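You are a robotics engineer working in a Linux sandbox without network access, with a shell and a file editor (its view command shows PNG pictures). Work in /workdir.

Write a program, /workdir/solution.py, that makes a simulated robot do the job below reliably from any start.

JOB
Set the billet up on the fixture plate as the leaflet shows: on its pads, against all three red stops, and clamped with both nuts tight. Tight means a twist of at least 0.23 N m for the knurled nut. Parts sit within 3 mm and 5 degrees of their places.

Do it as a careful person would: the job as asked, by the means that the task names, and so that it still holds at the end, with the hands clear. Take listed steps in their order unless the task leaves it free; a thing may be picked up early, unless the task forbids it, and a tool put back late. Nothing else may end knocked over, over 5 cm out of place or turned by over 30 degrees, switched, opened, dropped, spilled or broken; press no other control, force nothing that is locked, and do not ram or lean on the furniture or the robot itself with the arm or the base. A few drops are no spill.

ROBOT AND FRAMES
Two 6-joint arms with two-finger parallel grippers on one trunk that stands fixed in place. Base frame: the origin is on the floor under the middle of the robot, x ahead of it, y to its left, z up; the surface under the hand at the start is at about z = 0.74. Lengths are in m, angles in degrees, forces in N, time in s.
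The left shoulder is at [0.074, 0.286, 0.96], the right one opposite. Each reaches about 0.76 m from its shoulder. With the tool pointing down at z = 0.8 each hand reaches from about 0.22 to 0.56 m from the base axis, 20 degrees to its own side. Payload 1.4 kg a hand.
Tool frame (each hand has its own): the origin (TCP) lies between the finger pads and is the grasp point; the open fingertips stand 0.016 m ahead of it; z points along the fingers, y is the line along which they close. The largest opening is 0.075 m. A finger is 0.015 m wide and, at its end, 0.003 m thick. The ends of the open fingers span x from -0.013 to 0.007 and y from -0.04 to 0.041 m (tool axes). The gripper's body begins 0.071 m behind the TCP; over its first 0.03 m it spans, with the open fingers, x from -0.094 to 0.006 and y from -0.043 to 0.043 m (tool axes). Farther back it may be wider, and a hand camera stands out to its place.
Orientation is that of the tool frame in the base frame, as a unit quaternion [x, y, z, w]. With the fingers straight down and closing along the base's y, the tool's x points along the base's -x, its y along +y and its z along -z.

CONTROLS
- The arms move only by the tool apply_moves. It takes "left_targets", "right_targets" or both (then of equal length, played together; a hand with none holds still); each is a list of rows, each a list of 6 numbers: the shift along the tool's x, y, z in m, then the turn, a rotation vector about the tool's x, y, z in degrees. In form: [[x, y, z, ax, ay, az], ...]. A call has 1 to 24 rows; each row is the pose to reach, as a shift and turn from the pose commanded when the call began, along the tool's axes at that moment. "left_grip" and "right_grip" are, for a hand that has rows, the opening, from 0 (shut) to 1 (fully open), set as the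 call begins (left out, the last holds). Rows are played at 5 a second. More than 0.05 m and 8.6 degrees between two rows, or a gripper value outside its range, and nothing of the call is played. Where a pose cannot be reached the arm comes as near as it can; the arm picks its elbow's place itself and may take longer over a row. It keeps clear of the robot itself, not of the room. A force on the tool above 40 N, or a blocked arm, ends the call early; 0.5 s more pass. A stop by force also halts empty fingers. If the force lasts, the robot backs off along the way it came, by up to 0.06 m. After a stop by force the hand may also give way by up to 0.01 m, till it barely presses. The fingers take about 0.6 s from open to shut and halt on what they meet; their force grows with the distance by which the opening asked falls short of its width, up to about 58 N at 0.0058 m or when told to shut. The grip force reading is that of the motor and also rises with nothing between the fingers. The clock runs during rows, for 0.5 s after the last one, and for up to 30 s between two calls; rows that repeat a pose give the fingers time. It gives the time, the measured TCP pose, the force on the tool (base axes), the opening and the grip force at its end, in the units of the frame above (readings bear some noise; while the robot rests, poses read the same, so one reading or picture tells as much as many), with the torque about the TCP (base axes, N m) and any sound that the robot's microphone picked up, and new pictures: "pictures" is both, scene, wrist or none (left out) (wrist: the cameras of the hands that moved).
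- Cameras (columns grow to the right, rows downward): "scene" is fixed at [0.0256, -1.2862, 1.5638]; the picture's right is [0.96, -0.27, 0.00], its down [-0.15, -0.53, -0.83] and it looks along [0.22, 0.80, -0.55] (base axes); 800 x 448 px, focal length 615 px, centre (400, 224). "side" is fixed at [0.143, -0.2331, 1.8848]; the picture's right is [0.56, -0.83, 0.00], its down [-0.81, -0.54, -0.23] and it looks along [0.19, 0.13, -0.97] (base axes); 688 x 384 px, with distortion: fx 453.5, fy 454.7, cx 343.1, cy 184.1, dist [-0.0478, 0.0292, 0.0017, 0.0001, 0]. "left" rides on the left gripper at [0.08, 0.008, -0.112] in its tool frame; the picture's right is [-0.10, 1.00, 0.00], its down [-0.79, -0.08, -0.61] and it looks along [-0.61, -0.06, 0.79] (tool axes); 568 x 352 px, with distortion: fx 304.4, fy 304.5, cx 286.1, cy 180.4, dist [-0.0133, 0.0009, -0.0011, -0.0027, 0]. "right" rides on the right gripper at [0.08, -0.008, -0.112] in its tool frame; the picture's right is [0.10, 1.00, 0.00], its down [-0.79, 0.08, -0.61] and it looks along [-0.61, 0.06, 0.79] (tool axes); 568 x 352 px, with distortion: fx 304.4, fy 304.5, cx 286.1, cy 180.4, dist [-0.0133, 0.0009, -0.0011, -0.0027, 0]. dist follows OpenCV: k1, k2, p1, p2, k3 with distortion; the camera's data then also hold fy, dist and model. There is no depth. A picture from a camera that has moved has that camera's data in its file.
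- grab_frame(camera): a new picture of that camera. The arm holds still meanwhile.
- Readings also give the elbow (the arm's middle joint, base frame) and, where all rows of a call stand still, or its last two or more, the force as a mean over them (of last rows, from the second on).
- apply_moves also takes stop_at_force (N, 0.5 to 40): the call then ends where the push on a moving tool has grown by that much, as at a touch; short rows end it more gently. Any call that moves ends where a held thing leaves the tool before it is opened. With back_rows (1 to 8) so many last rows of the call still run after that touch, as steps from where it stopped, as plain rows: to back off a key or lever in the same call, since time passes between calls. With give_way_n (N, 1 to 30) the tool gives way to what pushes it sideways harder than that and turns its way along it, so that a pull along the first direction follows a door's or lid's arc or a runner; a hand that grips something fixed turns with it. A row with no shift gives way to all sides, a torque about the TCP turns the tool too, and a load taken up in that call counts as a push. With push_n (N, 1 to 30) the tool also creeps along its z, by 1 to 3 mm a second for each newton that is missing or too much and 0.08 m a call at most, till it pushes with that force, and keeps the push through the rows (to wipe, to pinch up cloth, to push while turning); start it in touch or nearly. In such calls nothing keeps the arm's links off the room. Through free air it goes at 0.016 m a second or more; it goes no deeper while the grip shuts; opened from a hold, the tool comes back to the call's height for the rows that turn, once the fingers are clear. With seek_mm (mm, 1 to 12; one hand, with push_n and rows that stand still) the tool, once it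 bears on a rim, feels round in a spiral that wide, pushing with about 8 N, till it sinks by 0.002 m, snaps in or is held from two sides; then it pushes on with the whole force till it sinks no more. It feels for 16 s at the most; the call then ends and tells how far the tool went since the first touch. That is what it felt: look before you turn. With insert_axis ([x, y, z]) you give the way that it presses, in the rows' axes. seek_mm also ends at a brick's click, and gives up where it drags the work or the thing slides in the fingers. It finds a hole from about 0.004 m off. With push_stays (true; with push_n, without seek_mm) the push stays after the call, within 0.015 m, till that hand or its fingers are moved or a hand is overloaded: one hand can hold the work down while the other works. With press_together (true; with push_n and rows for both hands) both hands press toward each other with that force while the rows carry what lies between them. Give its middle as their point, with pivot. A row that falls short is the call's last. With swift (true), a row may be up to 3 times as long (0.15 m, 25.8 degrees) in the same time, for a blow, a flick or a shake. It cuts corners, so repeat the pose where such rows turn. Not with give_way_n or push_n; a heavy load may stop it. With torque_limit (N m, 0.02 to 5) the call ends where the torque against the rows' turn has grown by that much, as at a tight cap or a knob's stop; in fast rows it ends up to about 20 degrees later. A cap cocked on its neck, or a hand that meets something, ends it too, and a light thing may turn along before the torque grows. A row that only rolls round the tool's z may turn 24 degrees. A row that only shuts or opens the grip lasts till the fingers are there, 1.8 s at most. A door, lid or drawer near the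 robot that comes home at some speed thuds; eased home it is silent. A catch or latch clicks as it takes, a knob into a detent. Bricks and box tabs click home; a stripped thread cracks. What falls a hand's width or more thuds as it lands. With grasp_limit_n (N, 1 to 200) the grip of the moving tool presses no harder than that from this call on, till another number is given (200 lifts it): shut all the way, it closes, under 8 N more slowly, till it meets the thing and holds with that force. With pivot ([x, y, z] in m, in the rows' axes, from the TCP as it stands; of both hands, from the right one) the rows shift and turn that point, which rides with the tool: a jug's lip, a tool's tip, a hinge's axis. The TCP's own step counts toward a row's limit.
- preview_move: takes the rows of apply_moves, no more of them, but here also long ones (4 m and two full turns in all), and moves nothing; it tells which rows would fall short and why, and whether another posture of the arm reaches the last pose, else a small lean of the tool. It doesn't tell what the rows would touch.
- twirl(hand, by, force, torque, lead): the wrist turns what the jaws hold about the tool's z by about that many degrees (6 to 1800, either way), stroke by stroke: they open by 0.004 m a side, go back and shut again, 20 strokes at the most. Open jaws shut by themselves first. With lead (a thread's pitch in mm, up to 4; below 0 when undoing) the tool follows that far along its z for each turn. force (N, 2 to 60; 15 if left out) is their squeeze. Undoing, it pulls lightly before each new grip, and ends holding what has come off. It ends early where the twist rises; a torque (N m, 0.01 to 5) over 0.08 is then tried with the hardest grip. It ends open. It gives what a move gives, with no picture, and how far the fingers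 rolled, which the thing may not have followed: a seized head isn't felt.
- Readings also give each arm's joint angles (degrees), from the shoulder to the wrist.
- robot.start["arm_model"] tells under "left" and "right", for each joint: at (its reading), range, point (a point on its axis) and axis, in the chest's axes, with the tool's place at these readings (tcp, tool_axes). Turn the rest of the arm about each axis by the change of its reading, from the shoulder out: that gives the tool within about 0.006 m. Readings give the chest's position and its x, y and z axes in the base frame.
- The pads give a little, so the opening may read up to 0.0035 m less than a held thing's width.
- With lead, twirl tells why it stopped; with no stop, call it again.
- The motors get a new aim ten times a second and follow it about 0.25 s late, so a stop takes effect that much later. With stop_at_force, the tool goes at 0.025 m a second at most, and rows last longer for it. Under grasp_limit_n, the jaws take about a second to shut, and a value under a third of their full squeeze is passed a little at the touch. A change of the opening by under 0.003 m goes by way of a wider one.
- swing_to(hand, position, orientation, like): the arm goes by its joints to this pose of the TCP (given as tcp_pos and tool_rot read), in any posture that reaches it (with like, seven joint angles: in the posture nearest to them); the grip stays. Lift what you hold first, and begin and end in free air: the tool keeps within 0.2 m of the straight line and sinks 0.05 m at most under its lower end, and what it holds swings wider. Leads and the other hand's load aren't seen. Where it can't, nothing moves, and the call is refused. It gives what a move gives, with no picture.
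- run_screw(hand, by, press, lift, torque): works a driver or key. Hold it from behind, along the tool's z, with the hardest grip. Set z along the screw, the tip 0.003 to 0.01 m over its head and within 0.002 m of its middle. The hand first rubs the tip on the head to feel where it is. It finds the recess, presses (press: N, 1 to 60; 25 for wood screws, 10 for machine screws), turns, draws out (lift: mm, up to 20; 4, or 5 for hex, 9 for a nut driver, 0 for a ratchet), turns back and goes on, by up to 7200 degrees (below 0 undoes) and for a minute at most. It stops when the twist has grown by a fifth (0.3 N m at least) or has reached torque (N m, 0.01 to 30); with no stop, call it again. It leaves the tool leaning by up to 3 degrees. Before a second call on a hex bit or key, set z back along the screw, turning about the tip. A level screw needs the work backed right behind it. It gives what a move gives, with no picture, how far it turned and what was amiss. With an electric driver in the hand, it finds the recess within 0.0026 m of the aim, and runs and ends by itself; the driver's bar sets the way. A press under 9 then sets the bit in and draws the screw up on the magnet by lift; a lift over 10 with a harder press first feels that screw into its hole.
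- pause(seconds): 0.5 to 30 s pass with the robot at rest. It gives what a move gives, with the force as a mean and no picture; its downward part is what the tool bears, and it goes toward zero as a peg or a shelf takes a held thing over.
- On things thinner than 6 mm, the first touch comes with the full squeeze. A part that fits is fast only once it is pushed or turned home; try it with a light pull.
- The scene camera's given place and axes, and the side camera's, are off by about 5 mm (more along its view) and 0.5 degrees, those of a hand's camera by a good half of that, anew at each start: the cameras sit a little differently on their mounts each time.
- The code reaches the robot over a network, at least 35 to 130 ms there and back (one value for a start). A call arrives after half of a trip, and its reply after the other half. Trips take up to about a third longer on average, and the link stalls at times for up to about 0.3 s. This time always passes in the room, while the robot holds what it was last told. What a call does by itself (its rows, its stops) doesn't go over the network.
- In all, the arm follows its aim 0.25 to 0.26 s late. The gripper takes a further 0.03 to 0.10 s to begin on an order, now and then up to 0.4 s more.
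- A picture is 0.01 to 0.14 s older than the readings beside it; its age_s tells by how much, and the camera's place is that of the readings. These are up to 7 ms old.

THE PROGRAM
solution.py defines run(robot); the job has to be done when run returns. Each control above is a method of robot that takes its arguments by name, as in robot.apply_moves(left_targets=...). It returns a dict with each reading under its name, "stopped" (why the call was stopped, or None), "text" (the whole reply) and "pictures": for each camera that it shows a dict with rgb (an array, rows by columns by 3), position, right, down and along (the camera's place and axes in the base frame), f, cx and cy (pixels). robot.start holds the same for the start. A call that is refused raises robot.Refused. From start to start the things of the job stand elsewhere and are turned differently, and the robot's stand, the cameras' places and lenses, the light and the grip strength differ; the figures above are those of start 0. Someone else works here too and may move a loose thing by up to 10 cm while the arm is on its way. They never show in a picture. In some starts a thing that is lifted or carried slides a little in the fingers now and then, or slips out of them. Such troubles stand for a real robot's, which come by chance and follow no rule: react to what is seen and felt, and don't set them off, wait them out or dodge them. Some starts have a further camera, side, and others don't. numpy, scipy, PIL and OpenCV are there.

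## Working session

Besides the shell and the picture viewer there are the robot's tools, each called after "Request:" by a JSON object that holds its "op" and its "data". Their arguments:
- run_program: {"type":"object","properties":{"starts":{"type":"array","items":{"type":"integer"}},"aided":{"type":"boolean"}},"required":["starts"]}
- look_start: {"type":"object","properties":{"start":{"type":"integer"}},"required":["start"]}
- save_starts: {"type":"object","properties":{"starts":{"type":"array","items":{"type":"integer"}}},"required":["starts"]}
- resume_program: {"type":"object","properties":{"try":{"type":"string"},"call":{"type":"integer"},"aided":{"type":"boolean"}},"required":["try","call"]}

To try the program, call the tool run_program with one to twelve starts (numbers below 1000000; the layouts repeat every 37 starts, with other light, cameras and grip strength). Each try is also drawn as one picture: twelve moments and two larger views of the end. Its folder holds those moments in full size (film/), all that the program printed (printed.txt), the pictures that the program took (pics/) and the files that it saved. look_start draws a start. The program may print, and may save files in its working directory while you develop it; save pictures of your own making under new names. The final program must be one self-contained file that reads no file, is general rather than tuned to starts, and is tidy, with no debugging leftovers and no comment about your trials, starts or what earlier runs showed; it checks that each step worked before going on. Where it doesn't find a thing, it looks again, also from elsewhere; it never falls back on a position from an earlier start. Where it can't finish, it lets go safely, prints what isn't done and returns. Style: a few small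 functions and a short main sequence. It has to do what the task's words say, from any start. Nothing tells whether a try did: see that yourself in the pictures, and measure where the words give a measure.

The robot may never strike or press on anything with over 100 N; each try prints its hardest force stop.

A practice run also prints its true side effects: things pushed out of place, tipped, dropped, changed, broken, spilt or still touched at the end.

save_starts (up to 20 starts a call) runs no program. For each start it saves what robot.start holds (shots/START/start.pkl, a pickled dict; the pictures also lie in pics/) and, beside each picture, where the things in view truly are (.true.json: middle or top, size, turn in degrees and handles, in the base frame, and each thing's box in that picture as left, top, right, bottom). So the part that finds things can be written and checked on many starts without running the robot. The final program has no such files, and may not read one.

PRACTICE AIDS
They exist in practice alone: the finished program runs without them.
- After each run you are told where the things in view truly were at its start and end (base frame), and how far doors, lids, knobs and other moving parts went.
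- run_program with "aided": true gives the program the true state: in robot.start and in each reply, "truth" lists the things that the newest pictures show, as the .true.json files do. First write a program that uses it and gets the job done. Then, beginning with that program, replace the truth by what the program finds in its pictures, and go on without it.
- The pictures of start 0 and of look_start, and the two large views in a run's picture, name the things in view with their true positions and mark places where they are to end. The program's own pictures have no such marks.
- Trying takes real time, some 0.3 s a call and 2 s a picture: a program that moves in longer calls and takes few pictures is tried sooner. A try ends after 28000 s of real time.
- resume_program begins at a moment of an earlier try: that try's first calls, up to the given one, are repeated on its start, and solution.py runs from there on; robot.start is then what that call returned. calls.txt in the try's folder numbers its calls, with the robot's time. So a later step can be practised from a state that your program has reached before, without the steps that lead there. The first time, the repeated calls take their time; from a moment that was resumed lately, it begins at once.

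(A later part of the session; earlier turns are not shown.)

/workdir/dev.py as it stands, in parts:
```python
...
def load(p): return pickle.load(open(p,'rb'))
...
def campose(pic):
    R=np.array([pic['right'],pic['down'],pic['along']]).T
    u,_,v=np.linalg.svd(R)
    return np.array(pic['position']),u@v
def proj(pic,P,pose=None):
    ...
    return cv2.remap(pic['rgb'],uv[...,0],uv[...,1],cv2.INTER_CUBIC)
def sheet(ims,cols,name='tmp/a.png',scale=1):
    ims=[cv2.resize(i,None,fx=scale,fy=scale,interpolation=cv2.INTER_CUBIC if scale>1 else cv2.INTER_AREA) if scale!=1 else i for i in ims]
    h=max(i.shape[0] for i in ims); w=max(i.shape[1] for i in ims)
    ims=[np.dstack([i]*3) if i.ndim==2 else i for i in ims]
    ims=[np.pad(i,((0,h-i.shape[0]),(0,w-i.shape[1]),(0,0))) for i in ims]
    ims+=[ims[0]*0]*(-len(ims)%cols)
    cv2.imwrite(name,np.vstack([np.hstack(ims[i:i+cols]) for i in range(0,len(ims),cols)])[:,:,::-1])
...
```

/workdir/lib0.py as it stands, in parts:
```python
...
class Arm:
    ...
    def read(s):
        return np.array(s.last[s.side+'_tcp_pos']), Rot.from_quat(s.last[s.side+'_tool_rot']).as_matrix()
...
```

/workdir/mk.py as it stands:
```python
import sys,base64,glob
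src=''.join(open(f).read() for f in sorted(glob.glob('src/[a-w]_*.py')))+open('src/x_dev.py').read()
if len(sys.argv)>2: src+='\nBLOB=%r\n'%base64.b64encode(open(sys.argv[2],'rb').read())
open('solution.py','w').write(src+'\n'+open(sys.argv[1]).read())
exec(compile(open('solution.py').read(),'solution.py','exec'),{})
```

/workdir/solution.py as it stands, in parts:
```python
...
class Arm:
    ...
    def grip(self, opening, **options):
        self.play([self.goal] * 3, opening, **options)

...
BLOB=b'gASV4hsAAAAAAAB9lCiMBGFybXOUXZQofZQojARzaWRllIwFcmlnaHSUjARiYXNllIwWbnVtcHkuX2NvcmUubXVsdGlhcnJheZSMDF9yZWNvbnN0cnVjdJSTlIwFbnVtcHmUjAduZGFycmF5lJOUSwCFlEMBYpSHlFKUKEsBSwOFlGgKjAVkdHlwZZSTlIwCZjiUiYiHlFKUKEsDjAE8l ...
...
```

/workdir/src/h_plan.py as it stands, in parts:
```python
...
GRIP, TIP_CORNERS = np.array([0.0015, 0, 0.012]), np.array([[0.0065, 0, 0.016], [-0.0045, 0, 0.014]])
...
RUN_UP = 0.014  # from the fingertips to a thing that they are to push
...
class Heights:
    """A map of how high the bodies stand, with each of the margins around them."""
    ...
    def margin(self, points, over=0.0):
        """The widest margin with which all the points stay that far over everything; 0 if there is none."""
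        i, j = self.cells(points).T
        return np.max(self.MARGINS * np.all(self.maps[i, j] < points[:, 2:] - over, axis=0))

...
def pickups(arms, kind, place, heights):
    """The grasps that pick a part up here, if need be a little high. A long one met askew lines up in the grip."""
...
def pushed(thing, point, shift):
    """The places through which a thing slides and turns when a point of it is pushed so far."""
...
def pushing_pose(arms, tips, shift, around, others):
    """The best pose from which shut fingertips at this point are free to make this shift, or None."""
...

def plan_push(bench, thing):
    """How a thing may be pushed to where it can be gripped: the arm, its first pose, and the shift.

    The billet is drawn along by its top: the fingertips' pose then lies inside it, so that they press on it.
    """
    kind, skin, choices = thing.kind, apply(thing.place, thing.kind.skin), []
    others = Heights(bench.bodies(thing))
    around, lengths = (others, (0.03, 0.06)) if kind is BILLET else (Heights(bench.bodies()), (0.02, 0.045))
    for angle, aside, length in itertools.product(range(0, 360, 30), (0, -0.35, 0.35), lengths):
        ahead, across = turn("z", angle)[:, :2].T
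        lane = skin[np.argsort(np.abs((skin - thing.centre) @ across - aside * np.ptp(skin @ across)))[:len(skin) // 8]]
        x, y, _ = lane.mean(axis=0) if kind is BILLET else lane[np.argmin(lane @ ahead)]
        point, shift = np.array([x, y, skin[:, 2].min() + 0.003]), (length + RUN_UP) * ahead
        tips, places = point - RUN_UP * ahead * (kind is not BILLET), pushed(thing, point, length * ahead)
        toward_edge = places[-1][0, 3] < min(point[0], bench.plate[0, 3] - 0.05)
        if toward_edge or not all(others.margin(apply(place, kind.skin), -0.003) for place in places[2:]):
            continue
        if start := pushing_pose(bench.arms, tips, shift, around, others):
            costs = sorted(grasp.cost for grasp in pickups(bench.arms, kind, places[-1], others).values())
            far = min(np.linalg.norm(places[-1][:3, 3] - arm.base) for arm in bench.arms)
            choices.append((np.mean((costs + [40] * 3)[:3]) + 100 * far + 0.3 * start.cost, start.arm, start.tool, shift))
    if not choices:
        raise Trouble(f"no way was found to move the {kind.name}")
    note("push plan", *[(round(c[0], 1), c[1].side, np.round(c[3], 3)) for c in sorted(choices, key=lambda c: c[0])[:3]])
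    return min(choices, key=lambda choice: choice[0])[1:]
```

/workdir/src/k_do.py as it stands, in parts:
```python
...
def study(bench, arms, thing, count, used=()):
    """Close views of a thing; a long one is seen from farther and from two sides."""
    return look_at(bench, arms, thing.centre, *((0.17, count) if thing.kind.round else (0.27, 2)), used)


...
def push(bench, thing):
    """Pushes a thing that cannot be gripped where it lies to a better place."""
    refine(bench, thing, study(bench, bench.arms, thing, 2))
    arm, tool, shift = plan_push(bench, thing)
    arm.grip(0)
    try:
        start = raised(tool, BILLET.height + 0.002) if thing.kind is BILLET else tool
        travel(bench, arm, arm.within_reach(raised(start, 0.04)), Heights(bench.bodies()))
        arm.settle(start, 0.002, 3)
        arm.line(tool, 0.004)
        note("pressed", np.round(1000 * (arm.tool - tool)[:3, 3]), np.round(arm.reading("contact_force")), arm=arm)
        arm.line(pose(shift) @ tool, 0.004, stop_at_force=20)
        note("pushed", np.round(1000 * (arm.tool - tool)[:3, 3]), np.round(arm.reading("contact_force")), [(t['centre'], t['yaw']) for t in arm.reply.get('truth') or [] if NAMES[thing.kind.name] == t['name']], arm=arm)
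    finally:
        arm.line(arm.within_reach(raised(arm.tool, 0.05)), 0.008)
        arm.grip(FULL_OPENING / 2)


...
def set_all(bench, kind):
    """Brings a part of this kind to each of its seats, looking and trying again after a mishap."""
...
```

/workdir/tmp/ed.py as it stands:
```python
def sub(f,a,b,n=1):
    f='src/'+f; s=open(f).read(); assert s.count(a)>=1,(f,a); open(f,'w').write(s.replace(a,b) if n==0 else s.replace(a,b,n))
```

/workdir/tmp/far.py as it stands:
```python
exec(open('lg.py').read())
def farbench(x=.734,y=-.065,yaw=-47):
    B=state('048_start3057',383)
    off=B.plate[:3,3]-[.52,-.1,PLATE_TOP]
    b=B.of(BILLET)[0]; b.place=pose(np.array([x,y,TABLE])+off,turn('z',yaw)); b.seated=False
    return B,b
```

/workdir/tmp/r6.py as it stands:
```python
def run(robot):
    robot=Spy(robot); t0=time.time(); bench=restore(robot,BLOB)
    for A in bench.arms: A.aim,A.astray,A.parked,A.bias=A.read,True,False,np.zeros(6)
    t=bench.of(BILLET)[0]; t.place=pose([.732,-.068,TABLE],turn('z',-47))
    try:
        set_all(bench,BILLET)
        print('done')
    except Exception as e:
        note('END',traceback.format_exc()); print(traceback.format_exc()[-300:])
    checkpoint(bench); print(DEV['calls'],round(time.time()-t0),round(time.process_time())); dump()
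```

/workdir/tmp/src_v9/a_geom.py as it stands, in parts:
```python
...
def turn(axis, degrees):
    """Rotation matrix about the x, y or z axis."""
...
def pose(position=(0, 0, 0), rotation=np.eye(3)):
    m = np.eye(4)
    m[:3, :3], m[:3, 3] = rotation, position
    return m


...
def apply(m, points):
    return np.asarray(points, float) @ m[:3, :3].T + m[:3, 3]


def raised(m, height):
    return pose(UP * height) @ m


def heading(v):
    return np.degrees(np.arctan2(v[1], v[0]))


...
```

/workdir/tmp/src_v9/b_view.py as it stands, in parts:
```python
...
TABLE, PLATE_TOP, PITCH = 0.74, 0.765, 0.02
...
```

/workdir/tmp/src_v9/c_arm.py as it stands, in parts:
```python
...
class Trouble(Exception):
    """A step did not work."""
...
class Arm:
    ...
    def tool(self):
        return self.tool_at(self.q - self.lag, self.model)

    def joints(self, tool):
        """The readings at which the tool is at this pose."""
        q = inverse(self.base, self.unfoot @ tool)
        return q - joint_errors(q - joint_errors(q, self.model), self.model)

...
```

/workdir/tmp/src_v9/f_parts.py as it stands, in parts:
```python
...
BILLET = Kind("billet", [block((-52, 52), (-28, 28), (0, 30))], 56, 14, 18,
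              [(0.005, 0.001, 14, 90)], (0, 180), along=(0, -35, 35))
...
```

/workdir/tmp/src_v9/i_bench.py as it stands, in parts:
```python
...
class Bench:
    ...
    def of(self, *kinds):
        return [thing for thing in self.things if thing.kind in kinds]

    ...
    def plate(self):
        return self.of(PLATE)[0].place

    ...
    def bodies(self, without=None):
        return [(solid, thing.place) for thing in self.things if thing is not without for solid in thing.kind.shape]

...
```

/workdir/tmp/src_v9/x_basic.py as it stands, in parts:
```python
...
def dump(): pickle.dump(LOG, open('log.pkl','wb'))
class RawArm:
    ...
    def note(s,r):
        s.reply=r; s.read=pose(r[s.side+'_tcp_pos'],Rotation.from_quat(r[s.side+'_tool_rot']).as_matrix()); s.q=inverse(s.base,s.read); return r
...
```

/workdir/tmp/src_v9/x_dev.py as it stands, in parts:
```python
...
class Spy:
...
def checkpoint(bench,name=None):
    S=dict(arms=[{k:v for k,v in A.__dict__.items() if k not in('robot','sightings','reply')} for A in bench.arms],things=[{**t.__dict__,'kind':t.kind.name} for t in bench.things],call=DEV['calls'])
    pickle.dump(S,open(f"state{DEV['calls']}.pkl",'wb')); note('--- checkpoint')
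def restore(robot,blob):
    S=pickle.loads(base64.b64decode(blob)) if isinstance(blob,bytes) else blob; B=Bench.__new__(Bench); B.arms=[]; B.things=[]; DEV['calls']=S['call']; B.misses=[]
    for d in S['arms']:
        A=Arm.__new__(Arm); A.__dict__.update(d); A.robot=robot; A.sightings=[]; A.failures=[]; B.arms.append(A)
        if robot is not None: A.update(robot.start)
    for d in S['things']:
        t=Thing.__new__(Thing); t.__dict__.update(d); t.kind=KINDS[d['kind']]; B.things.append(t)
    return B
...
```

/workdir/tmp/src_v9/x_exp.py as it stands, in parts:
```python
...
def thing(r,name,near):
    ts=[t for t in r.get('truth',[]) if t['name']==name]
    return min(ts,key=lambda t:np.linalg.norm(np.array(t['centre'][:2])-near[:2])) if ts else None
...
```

```bash
cd /workdir; cat > tmp/y.py <<'E'
exec(open('tmp/ed.py').read())
f='h_plan.py'
s=open('src/'+f).read(); i=s.index('def plan_push')
open('src/'+f,'w').write(s[:i]+'''def plan_push(bench, thing):
    """How a thing may be pushed to where it can be gripped: the arm, its pose beside the thing, and the shift."""
    kind, skin, choices = thing.kind, apply(thing.place, thing.kind.skin), []
    # The fingers may bear on the billet's top edge to hook it from above; its weight makes them trail.
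    height, sunk, trail = (0.01, 0.018, 0.012) if kind is BILLET else (0.003, 0, 0)
    others = Heights(bench.bodies(thing))
    around = Heights(bench.bodies(thing) + [(solid, raised(thing.place, -sunk)) for solid in kind.shape])
    for angle, aside, length in itertools.product(range(0, 360, 30), (0, -0.35, 0.35), (0.02, 0.045)):
        ahead, across = turn("z", angle)[:, :2].T
        lane = skin[np.argsort(np.abs((skin - thing.centre) @ across - aside * np.ptp(skin @ across)))[:len(skin) // 8]]
        point = np.r_[lane[np.argmin(lane @ ahead), :2], skin[:, 2].min() + height]
        places, shift = pushed(thing, point, length * ahead), (length + RUN_UP + trail) * ahead
        toward_edge = places[-1][0, 3] < min(point[0], bench.plate[0, 3] - 0.05)
        if toward_edge or not all(others.margin(apply(place, kind.skin), -0.003) for place in places[2:]):
            continue
        if start := pushing_pose(bench.arms, point - RUN_UP * ahead, shift, around, others):
            costs = sorted(grasp.cost for grasp in pickups(bench.arms, kind, places[-1], others).values())
            far = min(np.linalg.norm(places[-1][:3, 3] - arm.base) for arm in bench.arms)
            choices.append((np.mean((costs + [40] * 3)[:3]) + 200 * far + 0.2 * start.cost, start.arm, start.tool, shift))
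    if not choices:
        raise Trouble(f"no way was found to move the {kind.name}")
    note("push plan", *[(round(c[0], 1), c[1].side, np.round(c[3], 3)) for c in sorted(choices, key=lambda c: c[0])[:3]])
    return min(choices, key=lambda choice: choice[0])[1:]
''')
f='k_do.py'
sub(f,'''        start = raised(tool, BILLET.height + 0.002) if thing.kind is BILLET else tool
''','''        start = raised(tool, 0.02) if thing.kind is BILLET else tool
''')
E
python - < tmp/y.py
cat > tmp/x.py <<'E'
exec(open('tmp/far.py').read())
import sys
for x,y,yaw in CASES:
    B,b=farbench(x,y,yaw)
    for k in range(3):
        P=pickups(B.arms,BILLET,b.place,Heights(B.bodies(b))); print(np.round(b.centre*1000),round(heading(b.place[:,0])),min([g.cost for g in P.values()],default=None))
        if P: break
        t0=time.time()
        try: arm,tool,shift=plan_push(B,b)
        except Trouble as e: print(e); break
        print('  ',round(time.time()-t0),arm.side,np.round(arm.joints(tool)),np.round(tool[:3,3]*1000),np.round(shift*1000),round(np.degrees(np.arccos(-tool[2,2]))))
        a=shift/np.linalg.norm(shift); b.place=pushed(b,apply(tool,TIP_CORNERS.mean(axis=0))+RUN_UP*a,shift-(RUN_UP+.012)*a)[-1]
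E
(echo "CASES=((.734,-.065,-47),(.69,-.12,-53))"; cat tmp/x.py) | python - > tmp/o1.txt &
(echo "CASES=((.71,.01,78),(.7,-.02,-10))"; cat tmp/x.py) | python - > tmp/o2.txt; wait; cat tmp/o1.txt tmp/o2.txt
```

```text
[732. -68. 755.] -47 None
push plan (183.3, 'right', array([-0.04,  0.06,  0.  ])) (189.4, 'right', array([-0.06,  0.04,  0.  ])) (189.7, 'left', array([-0.02, -0.04,  0.  ]))
   55 right [ 14.  80.  46.  -2. -15. -86.] [ 751. -135.  761.] [-35.  61.   0.] 55
[713. -28. 755.] -51 18.942905677332483
[ 688. -123.  755.] -53 None
push plan (145.3, 'right', array([-0.04, -0.06,  0.  ])) (146.6, 'right', array([-0.04, -0.06,  0.  ])) (151.8, 'right', array([-0.04,  0.06,  0.  ]))
   135 right [ 21.  77.  41.  20.  -8. -83.] [698. -84. 764.] [-36. -61.   0.] 40
[ 670. -163.  755.] -46 10.834658367035924
[708.   7. 755.] 78 None
push plan (162.1, 'left', array([-0.04, -0.06,  0.  ])) (181.1, 'left', array([-0.  , -0.07,  0.  ])) (186.2, 'right', array([-0.04,  0.06,  0.  ]))
   74 left [-15.  85.  37.   3.  -0. -75.] [735.  70. 761.] [-36. -61.   0.] 55
[683. -30. 755.] 75 13.925833458455775
[698. -23. 755.] -10 None
push plan (149.1, 'right', array([-0.04,  0.06,  0.  ])) (154.3, 'right', array([-0.04,  0.02,  0.  ])) (154.3, 'right', array([-0.02,  0.04,  0.  ]))
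   105 right [ 17.  79.  43.   9. -23. -95.] [722. -76. 762.] [-35.  61.   0.] 50
[672.  13. 755.] -3 4.9193494264115305
```

```bash
cd /workdir && cat > tmp/r6.py <<'E'
MISHAPS=1
def run(robot):
    robot=Spy(robot); t0=time.time(); bench=restore(robot,BLOB)
    for A in bench.arms: A.aim,A.astray,A.parked,A.bias=A.read,True,False,np.zeros(6)
    t=bench.of(BILLET)[0]; t.place=pose([.732,-.069,TABLE],turn('z',-47))
    try:
        for k in range(3):
            push(bench,t)
            v=study(bench,bench.arms,t,2)
            b=[x for x in DEV['last']['truth'] if 'billet' in x['name']][0]; print(b['centre'],b['yaw'])
            t.place=pose([b['centre'][0]-.002,b['centre'][1]-.004,TABLE],turn('z',b['yaw']))
            if pickups(bench.arms,BILLET,t.place,Heights(bench.bodies(t))):
                set_all(bench,BILLET); print('done'); break
    except Exception as e:
        note('END',traceback.format_exc()); print(traceback.format_exc()[-200:])
    checkpoint(bench); print(DEV['calls'],round(time.time()-t0),round(time.process_time())); dump()
E
python mk.py tmp/r6.py runs/050_start4019/state369.pkl
```

```text
(no output)
```

Request:
{"op": "resume_program", "data": {"try": "049_start4019", "call": 412, "aided": true}}

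```text
start 4019: the program ran to its end; ended at 1151 s after 90 calls; force stops 0; side effects: none; picture: runs/052_start4019/film.png
truly, at the start (base frame, m): rest pad middle [0.43, 0.289, 0.753], turned 137.0 degrees; rest pad middle [0.399, 0.236, 0.753], turned -58.0 degrees; rest pad middle [0.381, 0.184, 0.753], turned 17.0 degrees; stop pin middle [0.401, 0.119, 0.762], turned 83.0 degrees; stop pin middle [0.425, -0.161, 0.762], turned 2.0 degrees; stop pin middle [0.502, 0.08, 0.762], turned -156.0 degrees; heel pillar middle [0.762, 0.086, 0.769], turned 72.0 degrees; heel pillar middle [0.387, -0.104, 0.769], turned -116.0 degrees; flat billet middle [0.651, -0.076, 0.755], turned -53.0 degrees; strap clamp middle [0.521, -0.439, 0.746], turned 145.0 degrees; clamp washer middle [0.664, -0.236, 0.76], turned -109.0 degrees; strap clamp middle [0.416, -0.381, 0.746], turned 115.0 degrees; clamp washer middle [0.645, -0.289, 0.76], turned -109.0 degrees; knurled nut middle [0.53, -0.281, 0.75], turned 162.0 degrees; knurled nut middle [0.515, -0.358, 0.75], turned -31.0 degrees; locator rack middle [0.54, 0.19, 0.75], turned -90.0 degrees
truly, at the end (base frame, m): rest pad middle [0.5, -0.06, 0.765], turned 2.0 degrees; stop pin middle [0.52, -0.039, 0.774], turned 132.0 degrees; stop pin middle [0.561, -0.14, 0.774], turned 2.0 degrees; stop pin middle [0.561, -0.08, 0.774], turned -172.0 degrees; heel pillar middle [0.762, 0.086, 0.769], turned 72.0 degrees; heel pillar middle [0.387, -0.104, 0.769], turned -116.0 degrees; flat billet middle [0.525, -0.099, 0.793], turned 89.0 degrees; strap clamp middle [0.521, -0.439, 0.746], turned 145.0 degrees; clamp washer middle [0.664, -0.236, 0.76], turned -109.0 degrees; strap clamp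 middle [0.416, -0.381, 0.746], turned 115.0 degrees; clamp washer middle [0.645, -0.289, 0.76], turned -109.0 degrees; knurled nut middle [0.53, -0.281, 0.75], turned 162.0 degrees; knurled nut middle [0.515, -0.358, 0.75], turned -31.0 degrees; locator rack middle [0.54, 0.19, 0.75], turned -90.0 degrees; washer stand middle [0.655, -0.262, 0.751], turned -109.0 degrees; leaflet middle [0.92, -0.108, 0.873], turned -96.0 degrees
[0.711, -0.027, 0.755] -48.0
done
459 240 68
```

```bash
cd /workdir; grep -v checkpoint runs/052_start4019/notes.txt | cut -c1-220 | head -50
```

```text
378 refine [1.12 0.96] [ 0.5  0.1 -0.4]
378 push plan (183.4, 'right', array([-0.035,  0.061,  0.   ])) (189.5, 'right', array([-0.061,  0.035,  0.   ])) (189.7, 'left', array([-0.023, -0.04 ,  0.   ]))
385 pressed [ 6.  1. 11.] [-3. -1.  2.]
386 pushed [-21.  49.  16.] [-1. -2.  1.] [([0.713, -0.028, 0.755], -47.0)]
395 plan billet left (50, 0, -35, True) 15.3 28.2 [[0.39, 0.13, 0.74], [0.0, 0.0, 1.0]]
402 approach [(0.94, array([ 1.8, -0.3, -0.2]))]
402 refine [1.12 1.13 1.25] [ 0.2 -0.2 -0.1]
405 refine [1.11 1.13 1.24 1.47] [-0.4  0.6  0.7]
411 gripped 0.0578 [-5.   1.3 -1.3]
421 plan billet right (25, 0, 0, False) 1.2 3.7 direct
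431 approach [(1.43, array([ 4.1,  1.6, -0.1]))]
431 refine [2.33 1.15 2.18] [0.1 0.  0. ]
434 refine [2.34 1.16 2.17 1.62] [ 0.1 -0.1  0.4]
437 gripped 0.0557 [1.2 0.2 0.4]
442 line up [0. 0. 0.] [1.52 1.37 1.12 0.27 0.26] [0.1 0.1 0.1]
448 billet low [-5.6 -7.1  0.7] [ 0.  0. -2.]
449 billet [1.3 2.9 2.1] [-11.  -7.  -0.]
450 billet [1.5 3.  2.2] [-4. -4.  1.]
451 billet [0.2 3.4 0.1] [ 1. -1. -0.]
452 billet [ 0.5  2.  -0.1] [ 2.  1. -0.]
459 refine [1.54 1.39] [0.1 0.2 0. ]
459 confirm True [ 0.2 -0.1  0.   0.   0.  -0.7]
```

```bash
cd /workdir; grep -v "apply_moves$" runs/049_start4006/calls.txt | head; grep -i -n "force\|stop" runs/049_start4006/calls.txt | head -8; for s in 4000 4001 4002 4003 4004 4005 4007; do echo $s $(grep swing_to runs/049_start$s/calls.txt | cut -d' ' -f1); done; ls runs/049_start4006/pics/*.png | sed 's/.*\///; s/.png//; s/_left/l/; s/_right/r/' | tail -n +47 | tr '\n' ' '
```

```text
2 1.6 s swing_to
5 5.2 s swing_to
434 914.8 s swing_to
704 1545.5 s swing_to
848 1906.0 s swing_to
870 1953.6 s swing_to
893 1999.5 s swing_to
4000 2 5 633 773 797 816
4001 2 5 645 783 808 830
4002 2 5 666 805 827 848
4003 2 5 652 786 808 826
4004 2 5 660 806 829 851
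4005 2 5 700 838 862 884
4007 2 5 659 796 820 842
125l 128l 132l 141l 154l 157l 162r 165r 170r 178r 192r 194r 198l 202l 205l 215l 224l 226l 231l 235l 238l 246l 258l 260l 265l 269l 272l 281l 295l 299l 303l 308l 311l 320l 333l 336l 342r 344r 347r 351r 358r 372r 374r 380l 384l 387l 395l 405l 427l 446l 450l 454l 458l 460l 464l 469l 477l 490l 494l 498r 500r 504r 507r 518r 530r 532r 534r 536r 540r 543r 551r 563r 565r 568r 571r 575r 583r 596r 598r 600r 604r 608r 616r 627r 629r 632r 635r 638r 647r 662l 769l 772l 777r 780r 785r 791r 805r 917r 920r 922r 941l 
```

```bash
cd /workdir && cat > tmp/x.py <<'E'
from dev import *
ims=[]
for c in (395,405,427,446,450,454,458,460,464,469,477,490):
    f=glob.glob(f'runs/049_start4006/pics/{c:03d}_*.png')[0]
    J=json.load(open(f[:-4]+'.json')); im=cv2.imread(f)[:,:,::-1].copy(); cv2.putText(im,str(c),(4,26),0,1,(255,255,0),2); ims.append(im)
    print(c,np.round(J['position'],3),np.round(J['along'],2),{k:v for k,v in J.items() if k in('t','time','call')})
sheet(ims,4,'tmp/a.png',.55)
E
python - < tmp/x.py; sed -n '420,440p' runs/049_start4006/calls.txt | tr '\n' ';'
```

```text
395 [ 0.383 -0.02   0.918] [ 0.2  -0.85 -0.49] {}
405 [ 0.387 -0.021  0.91 ] [ 0.2  -0.86 -0.48] {}
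427 [ 0.386 -0.02   0.908] [ 0.2  -0.86 -0.48] {}
446 [ 0.366 -0.138  0.963] [-0.09 -0.05 -1.  ] {}
450 [ 0.244 -0.135  0.913] [ 0.95 -0.09 -0.31] {}
454 [0.481 0.026 0.877] [ 0.99 -0.05 -0.12] {}
458 [0.547 0.103 0.887] [ 0.84 -0.54 -0.12] {}
460 [0.487 0.026 0.874] [ 0.99 -0.06 -0.13] {}
464 [0.547 0.102 0.873] [ 0.84 -0.54 -0.04] {}
469 [0.546 0.103 0.821] [ 0.84 -0.54 -0.04] {}
477 [0.315 0.218 0.864] [ 0.68 -0.73 -0.09] {}
490 [0.404 0.113 0.943] [ 0.38  0.1  -0.92] {}
420 890.9 s apply_moves;421 892.3 s apply_moves;422 894.5 s apply_moves;423 895.5 s apply_moves;424 896.3 s apply_moves;425 898.3 s apply_moves;426 900.7 s apply_moves;427 902.9 s apply_moves;428 905.1 s apply_moves;429 907.3 s apply_moves;430 909.5 s apply_moves;431 910.9 s apply_moves;432 912.9 s apply_moves;433 914.0 s apply_moves;434 914.8 s swing_to;435 919.0 s apply_moves;436 920.2 s apply_moves;437 921.0 s apply_moves;438 922.2 s apply_moves;439 925.6 s apply_moves;440 926.4 s apply_moves;
```

View /workdir/tmp/a.png

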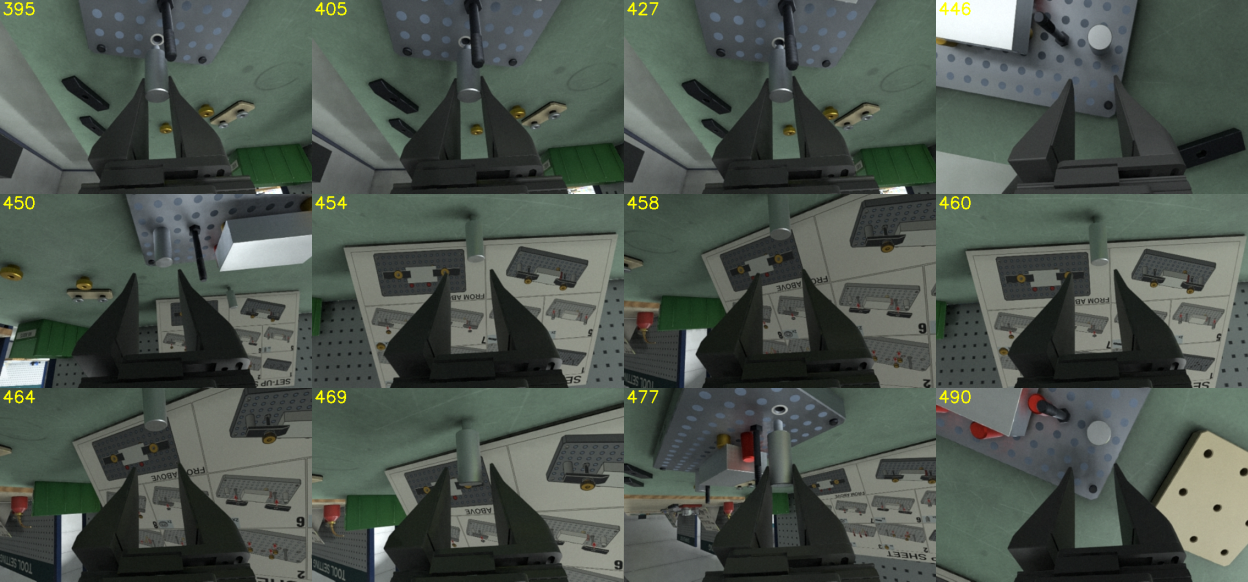

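```bash
cd /workdir && cat > tmp/y.py <<'E'
exec(open('tmp/ed.py').read())
f='h_plan.py'
sub(f,'''            choices.append((np.mean((costs + [40] * 3)[:3]) + 200 * far + 0.2 * start.cost, start.arm, start.tool, shift))
''','''            cost = np.mean((costs + [40] * 3)[:3]) + 200 * far + 0.2 * start.cost
            choices.append((cost, start.arm, start.tool, shift))
''')
f='k_do.py'
sub(f,'''    arm.grip(0)
    try:
        start = raised(tool, 0.02) if thing.kind is BILLET else tool
''','''    start = raised(tool, BILLET.height - 0.01) if thing.kind is BILLET else tool  # level with its top, then down on it
    arm.grip(0)
    try:
''')
E
python - < tmp/y.py; python final.py; python - < tmp/unused.py | head -3; awk 'length($0)>120 {print FNR": "length($0)": "$0}' solution.py; sed -n '/^def push(/,/^def confirm/p' solution.py; rm -rf tmp/src_v10; cp -r src tmp/src_v10; cp solution.py tmp/sol_053.py; python -c "
print([(s,s%37) for s in range(4009,4046)])"
```

```text
1681 lines
def run
undefined set()
[(23, 'plan'), (23, 'plan_push'), (23, 'rests'), (24, 'hints'), (26, 'find_plugs'), (27, 'tighten'), (28, 'carry'), (36, 'set_all')]
def push(bench, thing):
    """Pushes a thing that cannot be gripped where it lies to a better place."""
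    refine(bench, thing, study(bench, bench.arms, thing, 2))
    arm, tool, shift = plan_push(bench, thing)
    start = raised(tool, BILLET.height - 0.01) if thing.kind is BILLET else tool  # level with its top, then down on it
    arm.grip(0)
    try:
        travel(bench, arm, arm.within_reach(raised(start, 0.04)), Heights(bench.bodies()))
        arm.settle(start, 0.002, 3)
        arm.line(tool, 0.004)
        arm.line(pose(shift) @ tool, 0.004, stop_at_force=20)
    finally:
        arm.line(arm.within_reach(raised(arm.tool, 0.05)), 0.008)
        arm.grip(FULL_OPENING / 2)


def confirm(bench, thing):
[(4009, 13), (4010, 14), (4011, 15), (4012, 16), (4013, 17), (4014, 18), (4015, 19), (4016, 20), (4017, 21), (4018, 22), (4019, 23), (4020, 24), (4021, 25), (4022, 26), (4023, 27), (4024, 28), (4025, 29), (4026, 30), (4027, 31), (4028, 32), (4029, 33), (4030, 34), (4031, 35), (4032, 36), (4033, 0), (4034, 1), (4035, 2), (4036, 3), (4037, 4), (4038, 5), (4039, 6), (4040, 7), (4041, 8), (4042, 9), (4043, 10), (4044, 11), (4045, 12)]
```

Request:
{"op": "run_program", "data": {"starts": [4009,4010,4011,4012,4013,4022,4023,4024,4027]}}

```text
start 4009: the program ran to its end; ended at 1991 s after 877 calls; force stops 0; side effects: none; picture: runs/053_start4009/film.png
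truly, at the start (base frame, m): rest pad middle [0.454, 0.408, 0.753], turned -140.0 degrees; rest pad middle [0.484, 0.217, 0.753], turned 93.0 degrees; rest pad middle [0.487, 0.109, 0.753], turned 128.0 degrees; stop pin middle [0.285, 0.357, 0.762], turned -40.0 degrees; stop pin middle [0.236, 0.05, 0.762], turned 60.0 degrees; stop pin middle [0.498, 0.421, 0.762], turned -14.0 degrees; heel pillar middle [0.499, 0.175, 0.769], turned 72.0 degrees; heel pillar middle [0.256, 0.2, 0.769], turned -118.0 degrees; flat billet middle [0.523, 0.008, 0.755], turned 55.0 degrees; strap clamp middle [0.351, -0.412, 0.746], turned -4.0 degrees; clamp washer middle [0.593, -0.268, 0.76], turned -88.0 degrees; strap clamp middle [0.296, -0.22, 0.746], turned -169.0 degrees; clamp washer middle [0.595, -0.324, 0.76], turned -88.0 degrees; knurled nut middle [0.532, -0.093, 0.75], turned -154.0 degrees; knurled nut middle [0.553, -0.203, 0.75], turned -40.0 degrees; locator rack middle [0.39, 0.29, 0.75], turned -90.0 degrees
truly, at the end (base frame, m): rest pad middle [0.39, 0.04, 0.764], turned 176.0 degrees; rest pad middle [0.37, -0.04, 0.764], turned -99.0 degrees; rest pad middle [0.35, 0.04, 0.764], turned 52.0 degrees; stop pin middle [0.41, -0.04, 0.774], turned -57.0 degrees; stop pin middle [0.37, 0.061, 0.774], turned 88.0 degrees; stop pin middle [0.411, 0.02, 0.774], turned -63.0 degrees; heel pillar middle [0.37, -0.12, 0.78], turned 12.0 degrees; heel pillar middle [0.37, 0.12, 0.78], turned -44.0 degrees; flat billet middle [0.375, 0.001, 0.793], turned 89.0 degrees; strap clamp middle [0.371, 0.086, 0.814], turned 91.0 degrees; clamp washer middle [0.37, -0.08, 0.822], turned -42.0 degrees; strap clamp middle [0.37, -0.085, 0.814], turned -89.0 degrees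; clamp washer middle [0.37, 0.079, 0.822], turned -28.0 degrees; knurled nut middle [0.37, 0.08, 0.835], turned -90.0 degrees; knurled nut middle [0.37, -0.08, 0.835], turned -19.0 degrees; locator rack middle [0.39, 0.29, 0.75], turned -90.0 degrees
The billet is set up and clamped.

start 4010: the program ran to its end; ended at 1840 s after 845 calls; force stops 0; side effects: none; picture: runs/053_start4010/film.png
truly, at the start (base frame, m): rest pad middle [0.319, 0.212, 0.759], turned -134.0 degrees; rest pad middle [0.277, 0.144, 0.753], turned -175.0 degrees; rest pad middle [0.282, 0.063, 0.753], turned 96.0 degrees; stop pin middle [0.409, 0.283, 0.762], turned 44.0 degrees; stop pin middle [0.235, 0.171, 0.762], turned 51.0 degrees; stop pin middle [0.539, 0.153, 0.762], turned -56.0 degrees; heel pillar middle [0.533, 0.024, 0.769], turned 110.0 degrees; heel pillar middle [0.385, 0.01, 0.769], turned 71.0 degrees; flat billet middle [0.493, -0.283, 0.755], turned 74.0 degrees; strap clamp middle [0.256, -0.532, 0.746], turned -37.0 degrees; clamp washer middle [0.528, -0.402, 0.76], turned -90.0 degrees; strap clamp middle [0.398, -0.445, 0.746], turned -111.0 degrees; clamp washer middle [0.527, -0.458, 0.76], turned -90.0 degrees; knurled nut middle [0.476, -0.404, 0.75], turned 90.0 degrees; knurled nut middle [0.401, -0.553, 0.75], turned -168.0 degrees; locator rack middle [0.39, 0.14, 0.75], turned -90.0 degrees
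truly, at the end (base frame, m): rest pad middle [0.35, -0.11, 0.764], turned 154.0 degrees; rest pad middle [0.37, -0.19, 0.764], turned -129.0 degrees; rest pad middle [0.39, -0.11, 0.764], turned 21.0 degrees; stop pin middle [0.37, -0.089, 0.774], turned -81.0 degrees; stop pin middle [0.41, -0.19, 0.774], turned 81.0 degrees; stop pin middle [0.411, -0.13, 0.774], turned -86.0 degrees; heel pillar middle [0.37, -0.03, 0.78], turned 50.0 degrees; heel pillar middle [0.37, -0.27, 0.779], turned -19.0 degrees; flat billet middle [0.375, -0.149, 0.793], turned 89.0 degrees; strap clamp middle [0.371, -0.066, 0.814], turned 89.0 degrees; clamp washer middle [0.37, -0.23, 0.822], turned -47.0 degrees; strap clamp middle [0.369, -0.233, 0.814], turned -90.0 degrees; clamp washer middle [0.369, -0.07, 0.822], turned 0.0 degrees; knurled nut middle [0.37, -0.23, 0.835], turned 127.0 degrees; knurled nut middle [0.37, -0.07, 0.835], turned -84.0 degrees; washer stand middle [0.526, -0.429, 0.751], turned -89.0 degrees
The billet is set up and clamped.

start 4011: the program ran to its end; ended at 1921 s after 898 calls; force stops 0; side effects: none; picture: runs/053_start4011/film.png
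truly, at the start (base frame, m): rest pad middle [0.256, 0.276, 0.753], turned 99.0 degrees; rest pad middle [0.25, 0.142, 0.753], turned -82.0 degrees; rest pad middle [0.264, 0.069, 0.753], turned -6.0 degrees; stop pin middle [0.295, 0.301, 0.762], turned 42.0 degrees; stop pin middle [0.523, 0.05, 0.762], turned -24.0 degrees; stop pin middle [0.268, -0.061, 0.762], turned -39.0 degrees; heel pillar middle [0.495, 0.15, 0.769], turned -132.0 degrees; heel pillar middle [0.232, 0.032, 0.769], turned -167.0 degrees; flat billet middle [0.524, -0.081, 0.755], turned 124.0 degrees; strap clamp middle [0.299, -0.406, 0.746], turned -120.0 degrees; clamp washer middle [0.528, -0.35, 0.76], turned -118.0 degrees; strap clamp middle [0.408, -0.309, 0.746], turned 153.0 degrees; clamp washer middle [0.502, -0.399, 0.76], turned -118.0 degrees; knurled nut middle [0.514, -0.24, 0.75], turned 175.0 degrees; knurled nut middle [0.41, -0.437, 0.75], turned 8.0 degrees; locator rack middle [0.39, 0.19, 0.75], turned -90.0 degrees
truly, at the end (base frame, m): rest pad middle [0.39, -0.06, 0.764], turned -24.0 degrees; rest pad middle [0.35, -0.06, 0.764], turned -128.0 degrees; rest pad middle [0.37, -0.14, 0.764], turned -37.0 degrees; stop pin middle [0.37, -0.04, 0.774], turned -80.0 degrees; stop pin middle [0.41, -0.08, 0.774], turned -39.0 degrees; stop pin middle [0.411, -0.14, 0.774], turned -55.0 degrees; heel pillar middle [0.37, 0.02, 0.78], turned 152.0 degrees; heel pillar middle [0.37, -0.22, 0.779], turned 87.0 degrees; flat billet middle [0.374, -0.1, 0.793], turned -90.0 degrees; strap clamp middle [0.371, -0.015, 0.814], turned 91.0 degrees; clamp washer middle [0.37, -0.021, 0.822], turned -61.0 degrees; strap clamp middle [0.37, -0.187, 0.814], turned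 -89.0 degrees; clamp washer middle [0.369, -0.18, 0.822], turned -91.0 degrees; knurled nut middle [0.37, -0.02, 0.835], turned -134.0 degrees; knurled nut middle [0.37, -0.18, 0.835], turned 57.0 degrees; washer stand middle [0.513, -0.374, 0.751], turned -117.0 degrees
The billet is set up and clamped.

start 4012: the program ran to its end; ended at 1922 s after 890 calls; force stops 0; side effects: none; picture: runs/053_start4012/film.png
truly, at the start (base frame, m): rest pad middle [0.239, 0.299, 0.753], turned -32.0 degrees; rest pad middle [0.25, 0.141, 0.753], turned -47.0 degrees; rest pad middle [0.286, 0.129, 0.753], turned 13.0 degrees; stop pin middle [0.253, 0.214, 0.762], turned -101.0 degrees; stop pin middle [0.238, 0.103, 0.762], turned 49.0 degrees; stop pin middle [0.406, 0.067, 0.762], turned 65.0 degrees; heel pillar middle [0.466, 0.075, 0.769], turned 81.0 degrees; heel pillar middle [0.586, 0.126, 0.769], turned 36.0 degrees; flat billet middle [0.533, -0.265, 0.755], turned 87.0 degrees; strap clamp middle [0.258, -0.476, 0.746], turned 77.0 degrees; clamp washer middle [0.555, -0.387, 0.76], turned -85.0 degrees; strap clamp middle [0.318, -0.377, 0.746], turned -99.0 degrees; clamp washer middle [0.56, -0.443, 0.76], turned -85.0 degrees; knurled nut middle [0.374, -0.27, 0.75], turned -158.0 degrees; knurled nut middle [0.417, -0.334, 0.75], turned 104.0 degrees; locator rack middle [0.39, 0.19, 0.75], turned -90.0 degrees
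truly, at the end (base frame, m): rest pad middle [0.35, -0.06, 0.764], turned -122.0 degrees; rest pad middle [0.37, -0.14, 0.764], turned -47.0 degrees; rest pad middle [0.39, -0.06, 0.764], turned 13.0 degrees; stop pin middle [0.37, -0.039, 0.774], turned -148.0 degrees; stop pin middle [0.411, -0.08, 0.774], turned 18.0 degrees; stop pin middle [0.411, -0.14, 0.774], turned 49.0 degrees; heel pillar middle [0.37, -0.22, 0.78], turned 109.0 degrees; heel pillar middle [0.37, 0.02, 0.779], turned -24.0 degrees; flat billet middle [0.375, -0.099, 0.793], turned 90.0 degrees; strap clamp middle [0.371, -0.186, 0.814], turned -90.0 degrees; clamp washer middle [0.37, -0.181, 0.822], turned -56.0 degrees; strap clamp middle [0.371, -0.016, 0.814], turned 90.0 degrees; clamp washer middle [0.37, -0.02, 0.822], turned -26.0 degrees; knurled nut middle [0.37, -0.18, 0.835], turned -1.0 degrees; knurled nut middle [0.37, -0.02, 0.835], turned 159.0 degrees; locator rack middle [0.39, 0.19, 0.75], turned -90.0 degrees
The billet is set up and clamped.

start 4013: the program ran to its end; ended at 1927 s after 835 calls; force stops 0; side effects: none; picture: runs/053_start4013/film.png
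truly, at the start (base frame, m): rest pad middle [0.337, 0.329, 0.753], turned 65.0 degrees; rest pad middle [0.305, 0.161, 0.753], turned -91.0 degrees; rest pad middle [0.432, 0.136, 0.761], turned -91.0 degrees; stop pin middle [0.318, 0.058, 0.762], turned -123.0 degrees; stop pin middle [0.292, -0.128, 0.762], turned 61.0 degrees; stop pin middle [0.356, 0.114, 0.762], turned 177.0 degrees; heel pillar middle [0.55, -0.089, 0.75], turned -114.0 degrees; heel pillar middle [0.585, 0.086, 0.769], turned 147.0 degrees; flat billet middle [0.601, -0.17, 0.755], turned 140.0 degrees; strap clamp middle [0.339, -0.449, 0.746], turned 21.0 degrees; clamp washer middle [0.607, -0.372, 0.76], turned -66.0 degrees; strap clamp middle [0.321, -0.363, 0.746], turned 31.0 degrees; clamp washer middle [0.629, -0.423, 0.76], turned -66.0 degrees; knurled nut middle [0.513, -0.333, 0.75], turned -59.0 degrees; knurled nut middle [0.491, -0.491, 0.75], turned 151.0 degrees; locator rack middle [0.484, 0.185, 0.75], turned -91.0 degrees
truly, at the end (base frame, m): rest pad middle [0.4, -0.06, 0.764], turned -26.0 degrees; rest pad middle [0.42, -0.14, 0.764], turned -76.0 degrees; rest pad middle [0.44, -0.06, 0.764], turned -106.0 degrees; stop pin middle [0.42, -0.039, 0.774], turned -97.0 degrees; stop pin middle [0.46, -0.14, 0.774], turned 46.0 degrees; stop pin middle [0.461, -0.08, 0.774], turned 148.0 degrees; heel pillar middle [0.42, -0.22, 0.78], turned 169.0 degrees; heel pillar middle [0.42, 0.02, 0.779], turned 101.0 degrees; flat billet middle [0.424, -0.099, 0.793], turned -91.0 degrees; strap clamp middle [0.42, -0.187, 0.814], turned -88.0 degrees; clamp washer middle [0.419, -0.18, 0.822], turned -49.0 degrees; strap clamp middle [0.421, -0.017, 0.814],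 turned 89.0 degrees; clamp washer middle [0.42, -0.02, 0.822], turned -6.0 degrees; knurled nut middle [0.42, -0.18, 0.835], turned -11.0 degrees; knurled nut middle [0.42, -0.02, 0.835], turned -134.0 degrees; locator rack middle [0.484, 0.185, 0.75], turned -91.0 degrees
The billet is set up and clamped.

start 4022: the program ran to its end; ended at 1876 s after 835 calls; force stops 0; side effects: none; picture: runs/053_start4022/film.png
truly, at the start (base frame, m): rest pad middle [0.34, 0.248, 0.753], turned 92.0 degrees; rest pad middle [0.298, 0.168, 0.753], turned 85.0 degrees; rest pad middle [0.404, 0.061, 0.753], turned 49.0 degrees; stop pin middle [0.591, -0.051, 0.762], turned -27.0 degrees; stop pin middle [0.483, 0.32, 0.748], turned 167.0 degrees; stop pin middle [0.334, 0.007, 0.762], turned 111.0 degrees; heel pillar middle [0.571, 0.226, 0.769], turned 105.0 degrees; heel pillar middle [0.602, 0.03, 0.769], turned 153.0 degrees; flat billet middle [0.588, -0.164, 0.755], turned -67.0 degrees; strap clamp middle [0.306, -0.24, 0.746], turned 74.0 degrees; clamp washer middle [0.561, -0.273, 0.76], turned -77.0 degrees; strap clamp middle [0.333, -0.408, 0.746], turned 163.0 degrees; clamp washer middle [0.573, -0.328, 0.76], turned -77.0 degrees; knurled nut middle [0.47, -0.287, 0.75], turned -137.0 degrees; knurled nut middle [0.539, -0.444, 0.75], turned 51.0 degrees; locator rack middle [0.456, 0.218, 0.75], turned -98.0 degrees
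truly, at the end (base frame, m): rest pad middle [0.44, -0.06, 0.764], turned 48.0 degrees; rest pad middle [0.4, -0.06, 0.764], turned 26.0 degrees; rest pad middle [0.42, -0.14, 0.764], turned 95.0 degrees; stop pin middle [0.461, -0.08, 0.774], turned -28.0 degrees; stop pin middle [0.46, -0.14, 0.774], turned 35.0 degrees; stop pin middle [0.42, -0.039, 0.774], turned 153.0 degrees; heel pillar middle [0.42, 0.02, 0.779], turned 16.0 degrees; heel pillar middle [0.42, -0.22, 0.78], turned 169.0 degrees; flat billet middle [0.425, -0.099, 0.793], turned -91.0 degrees; strap clamp middle [0.421, -0.015, 0.814], turned 90.0 degrees; clamp washer middle [0.421, -0.02, 0.822], turned -31.0 degrees; strap clamp middle [0.42, -0.186, 0.814], turned -89.0 degrees; clamp washer middle [0.419, -0.18, 0.822], turned -59.0 degrees; knurled nut middle [0.42, -0.18, 0.835], turned -19.0 degrees; knurled nut middle [0.42, -0.02, 0.835], turned 119.0 degrees; locator rack middle [0.456, 0.218, 0.75], turned -98.0 degrees
The billet is set up and clamped.

start 4023: the program ran to its end; ended at 1903 s after 874 calls; force stops 0; side effects: none; picture: runs/053_start4023/film.png
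truly, at the start (base frame, m): rest pad middle [0.338, 0.185, 0.753], turned 68.0 degrees; rest pad middle [0.44, 0.19, 0.761], turned -90.0 degrees; rest pad middle [0.327, 0.114, 0.753], turned -1.0 degrees; stop pin middle [0.471, 0.3, 0.762], turned -108.0 degrees; stop pin middle [0.366, 0.107, 0.762], turned -30.0 degrees; stop pin middle [0.699, -0.148, 0.762], turned 55.0 degrees; heel pillar middle [0.717, 0.109, 0.769], turned -80.0 degrees; heel pillar middle [0.535, 0.097, 0.769], turned 24.0 degrees; flat billet middle [0.618, -0.137, 0.755], turned -59.0 degrees; strap clamp middle [0.427, -0.379, 0.746], turned 15.0 degrees; clamp washer middle [0.659, -0.241, 0.76], turned -94.0 degrees; strap clamp middle [0.528, -0.506, 0.746], turned -165.0 degrees; clamp washer middle [0.654, -0.297, 0.76], turned -94.0 degrees; knurled nut middle [0.341, -0.312, 0.75], turned -32.0 degrees; knurled nut middle [0.581, -0.37, 0.75], turned -8.0 degrees; locator rack middle [0.49, 0.19, 0.75], turned -90.0 degrees
truly, at the end (base frame, m): rest pad middle [0.45, -0.06, 0.764], turned 105.0 degrees; stop pin middle [0.511, -0.08, 0.774], turned -153.0 degrees; stop pin middle [0.47, -0.039, 0.774], turned -1.0 degrees; stop pin middle [0.51, -0.14, 0.774], turned 9.0 degrees; heel pillar middle [0.47, -0.22, 0.779], turned -60.0 degrees; heel pillar middle [0.47, 0.02, 0.779], turned -51.0 degrees; flat billet middle [0.475, -0.099, 0.793], turned 89.0 degrees; strap clamp middle [0.471, -0.017, 0.814], turned 89.0 degrees; clamp washer middle [0.47, -0.019, 0.822], turned -66.0 degrees; strap clamp middle [0.47, -0.187, 0.814], turned -89.0 degrees; clamp washer middle [0.469, -0.18, 0.822], turned -82.0 degrees; knurled nut middle [0.47, -0.18, 0.835], turned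 -19.0 degrees; knurled nut middle [0.47, -0.02, 0.835], turned 40.0 degrees; locator rack middle [0.49, 0.19, 0.75], turned -90.0 degrees
The billet is set up and clamped.

start 4024: the program ran to its end; ended at 2006 s after 924 calls; force stops 0; side effects: none; picture: runs/053_start4024/film.png
truly, at the start (base frame, m): rest pad middle [0.526, 0.267, 0.753], turned -166.0 degrees; rest pad middle [0.571, 0.215, 0.76], turned 104.0 degrees; rest pad middle [0.505, 0.177, 0.753], turned 37.0 degrees; stop pin middle [0.458, 0.39, 0.762], turned -151.0 degrees; stop pin middle [0.406, 0.045, 0.762], turned -36.0 degrees; stop pin middle [0.424, 0.204, 0.762], turned -78.0 degrees; heel pillar middle [0.468, 0.206, 0.769], turned -4.0 degrees; heel pillar middle [0.436, 0.105, 0.769], turned -177.0 degrees; flat billet middle [0.674, -0.026, 0.755], turned 78.0 degrees; strap clamp middle [0.384, -0.335, 0.746], turned 115.0 degrees; clamp washer middle [0.697, -0.302, 0.76], turned -126.0 degrees; strap clamp middle [0.506, -0.383, 0.746], turned -57.0 degrees; clamp washer middle [0.664, -0.347, 0.76], turned -126.0 degrees; knurled nut middle [0.516, -0.275, 0.75], turned -136.0 degrees; knurled nut middle [0.627, -0.431, 0.75], turned 112.0 degrees
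truly, at the end (base frame, m): rest pad middle [0.5, -0.01, 0.764], turned -136.0 degrees; rest pad middle [0.52, -0.09, 0.764], turned 44.0 degrees; rest pad middle [0.54, -0.01, 0.764], turned -23.0 degrees; stop pin middle [0.52, 0.011, 0.774], turned 101.0 degrees; stop pin middle [0.56, -0.09, 0.774], turned -65.0 degrees; stop pin middle [0.561, -0.03, 0.774], turned -98.0 degrees; heel pillar middle [0.52, 0.07, 0.78], turned 86.0 degrees; heel pillar middle [0.52, -0.17, 0.78], turned -145.0 degrees; flat billet middle [0.525, -0.049, 0.793], turned 89.0 degrees; strap clamp middle [0.52, -0.134, 0.814], turned -89.0 degrees; clamp washer middle [0.52, 0.029, 0.822], turned -99.0 degrees; strap clamp middle [0.52, 0.037, 0.814], turned 91.0 degrees; clamp washer middle [0.52, -0.129, 0.822], turned -111.0 degrees; knurled nut middle [0.52, -0.13, 0.835], turned -84.0 degrees; knurled nut middle [0.52, 0.03, 0.835], turned 154.0 degrees
The billet is set up and clamped.

start 4027: the program ran to its end; ended at 2145 s after 952 calls; force stops 0; side effects: none; picture: runs/053_start4027/film.png
truly, at the start (base frame, m): rest pad middle [0.446, 0.358, 0.753], turned 160.0 degrees; rest pad middle [0.484, 0.265, 0.76], turned -74.0 degrees; rest pad middle [0.428, 0.204, 0.753], turned -72.0 degrees; stop pin middle [0.657, 0.092, 0.762], turned -91.0 degrees; stop pin middle [0.629, 0.145, 0.762], turned 24.0 degrees; stop pin middle [0.393, 0.124, 0.762], turned -98.0 degrees; heel pillar middle [0.485, 0.11, 0.769], turned -99.0 degrees; heel pillar middle [0.4, 0.414, 0.769], turned -75.0 degrees; flat billet middle [0.684, -0.111, 0.755], turned -10.0 degrees; strap clamp middle [0.428, -0.2, 0.746], turned -76.0 degrees; clamp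 washer middle [0.653, -0.305, 0.76], turned -110.0 degrees; strap clamp middle [0.473, -0.416, 0.746], turned -97.0 degrees; clamp washer middle [0.634, -0.358, 0.76], turned -110.0 degrees; knurled nut middle [0.567, -0.243, 0.75], turned -54.0 degrees; knurled nut middle [0.558, -0.303, 0.75], turned -32.0 degrees
truly, at the end (base frame, m): rest pad middle [0.5, -0.01, 0.764], turned 55.0 degrees; rest pad middle [0.52, -0.09, 0.764], turned -139.0 degrees; rest pad middle [0.54, -0.01, 0.764], turned -88.0 degrees; stop pin middle [0.561, -0.03, 0.774], turned -107.0 degrees; stop pin middle [0.52, 0.011, 0.774], turned -50.0 degrees; stop pin middle [0.56, -0.09, 0.774], turned -128.0 degrees; heel pillar middle [0.52, -0.17, 0.78], turned -84.0 degrees; heel pillar middle [0.52, 0.07, 0.779], turned 180.0 degrees; flat billet middle [0.524, -0.049, 0.793], turned 89.0 degrees; strap clamp middle [0.52, -0.134, 0.814], turned -89.0 degrees; clamp washer middle [0.52, 0.029, 0.822], turned -82.0 degrees; strap clamp middle [0.521, 0.037, 0.814], turned 90.0 degrees; clamp washer middle [0.52, -0.13, 0.822], turned -92.0 degrees; knurled nut middle [0.52, 0.03, 0.835], turned -159.0 degrees; knurled nut middle [0.52, -0.13, 0.835], turned 17.0 degrees; locator rack middle [0.559, 0.256, 0.75], turned -85.0 degrees
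The billet is set up and clamped.
```

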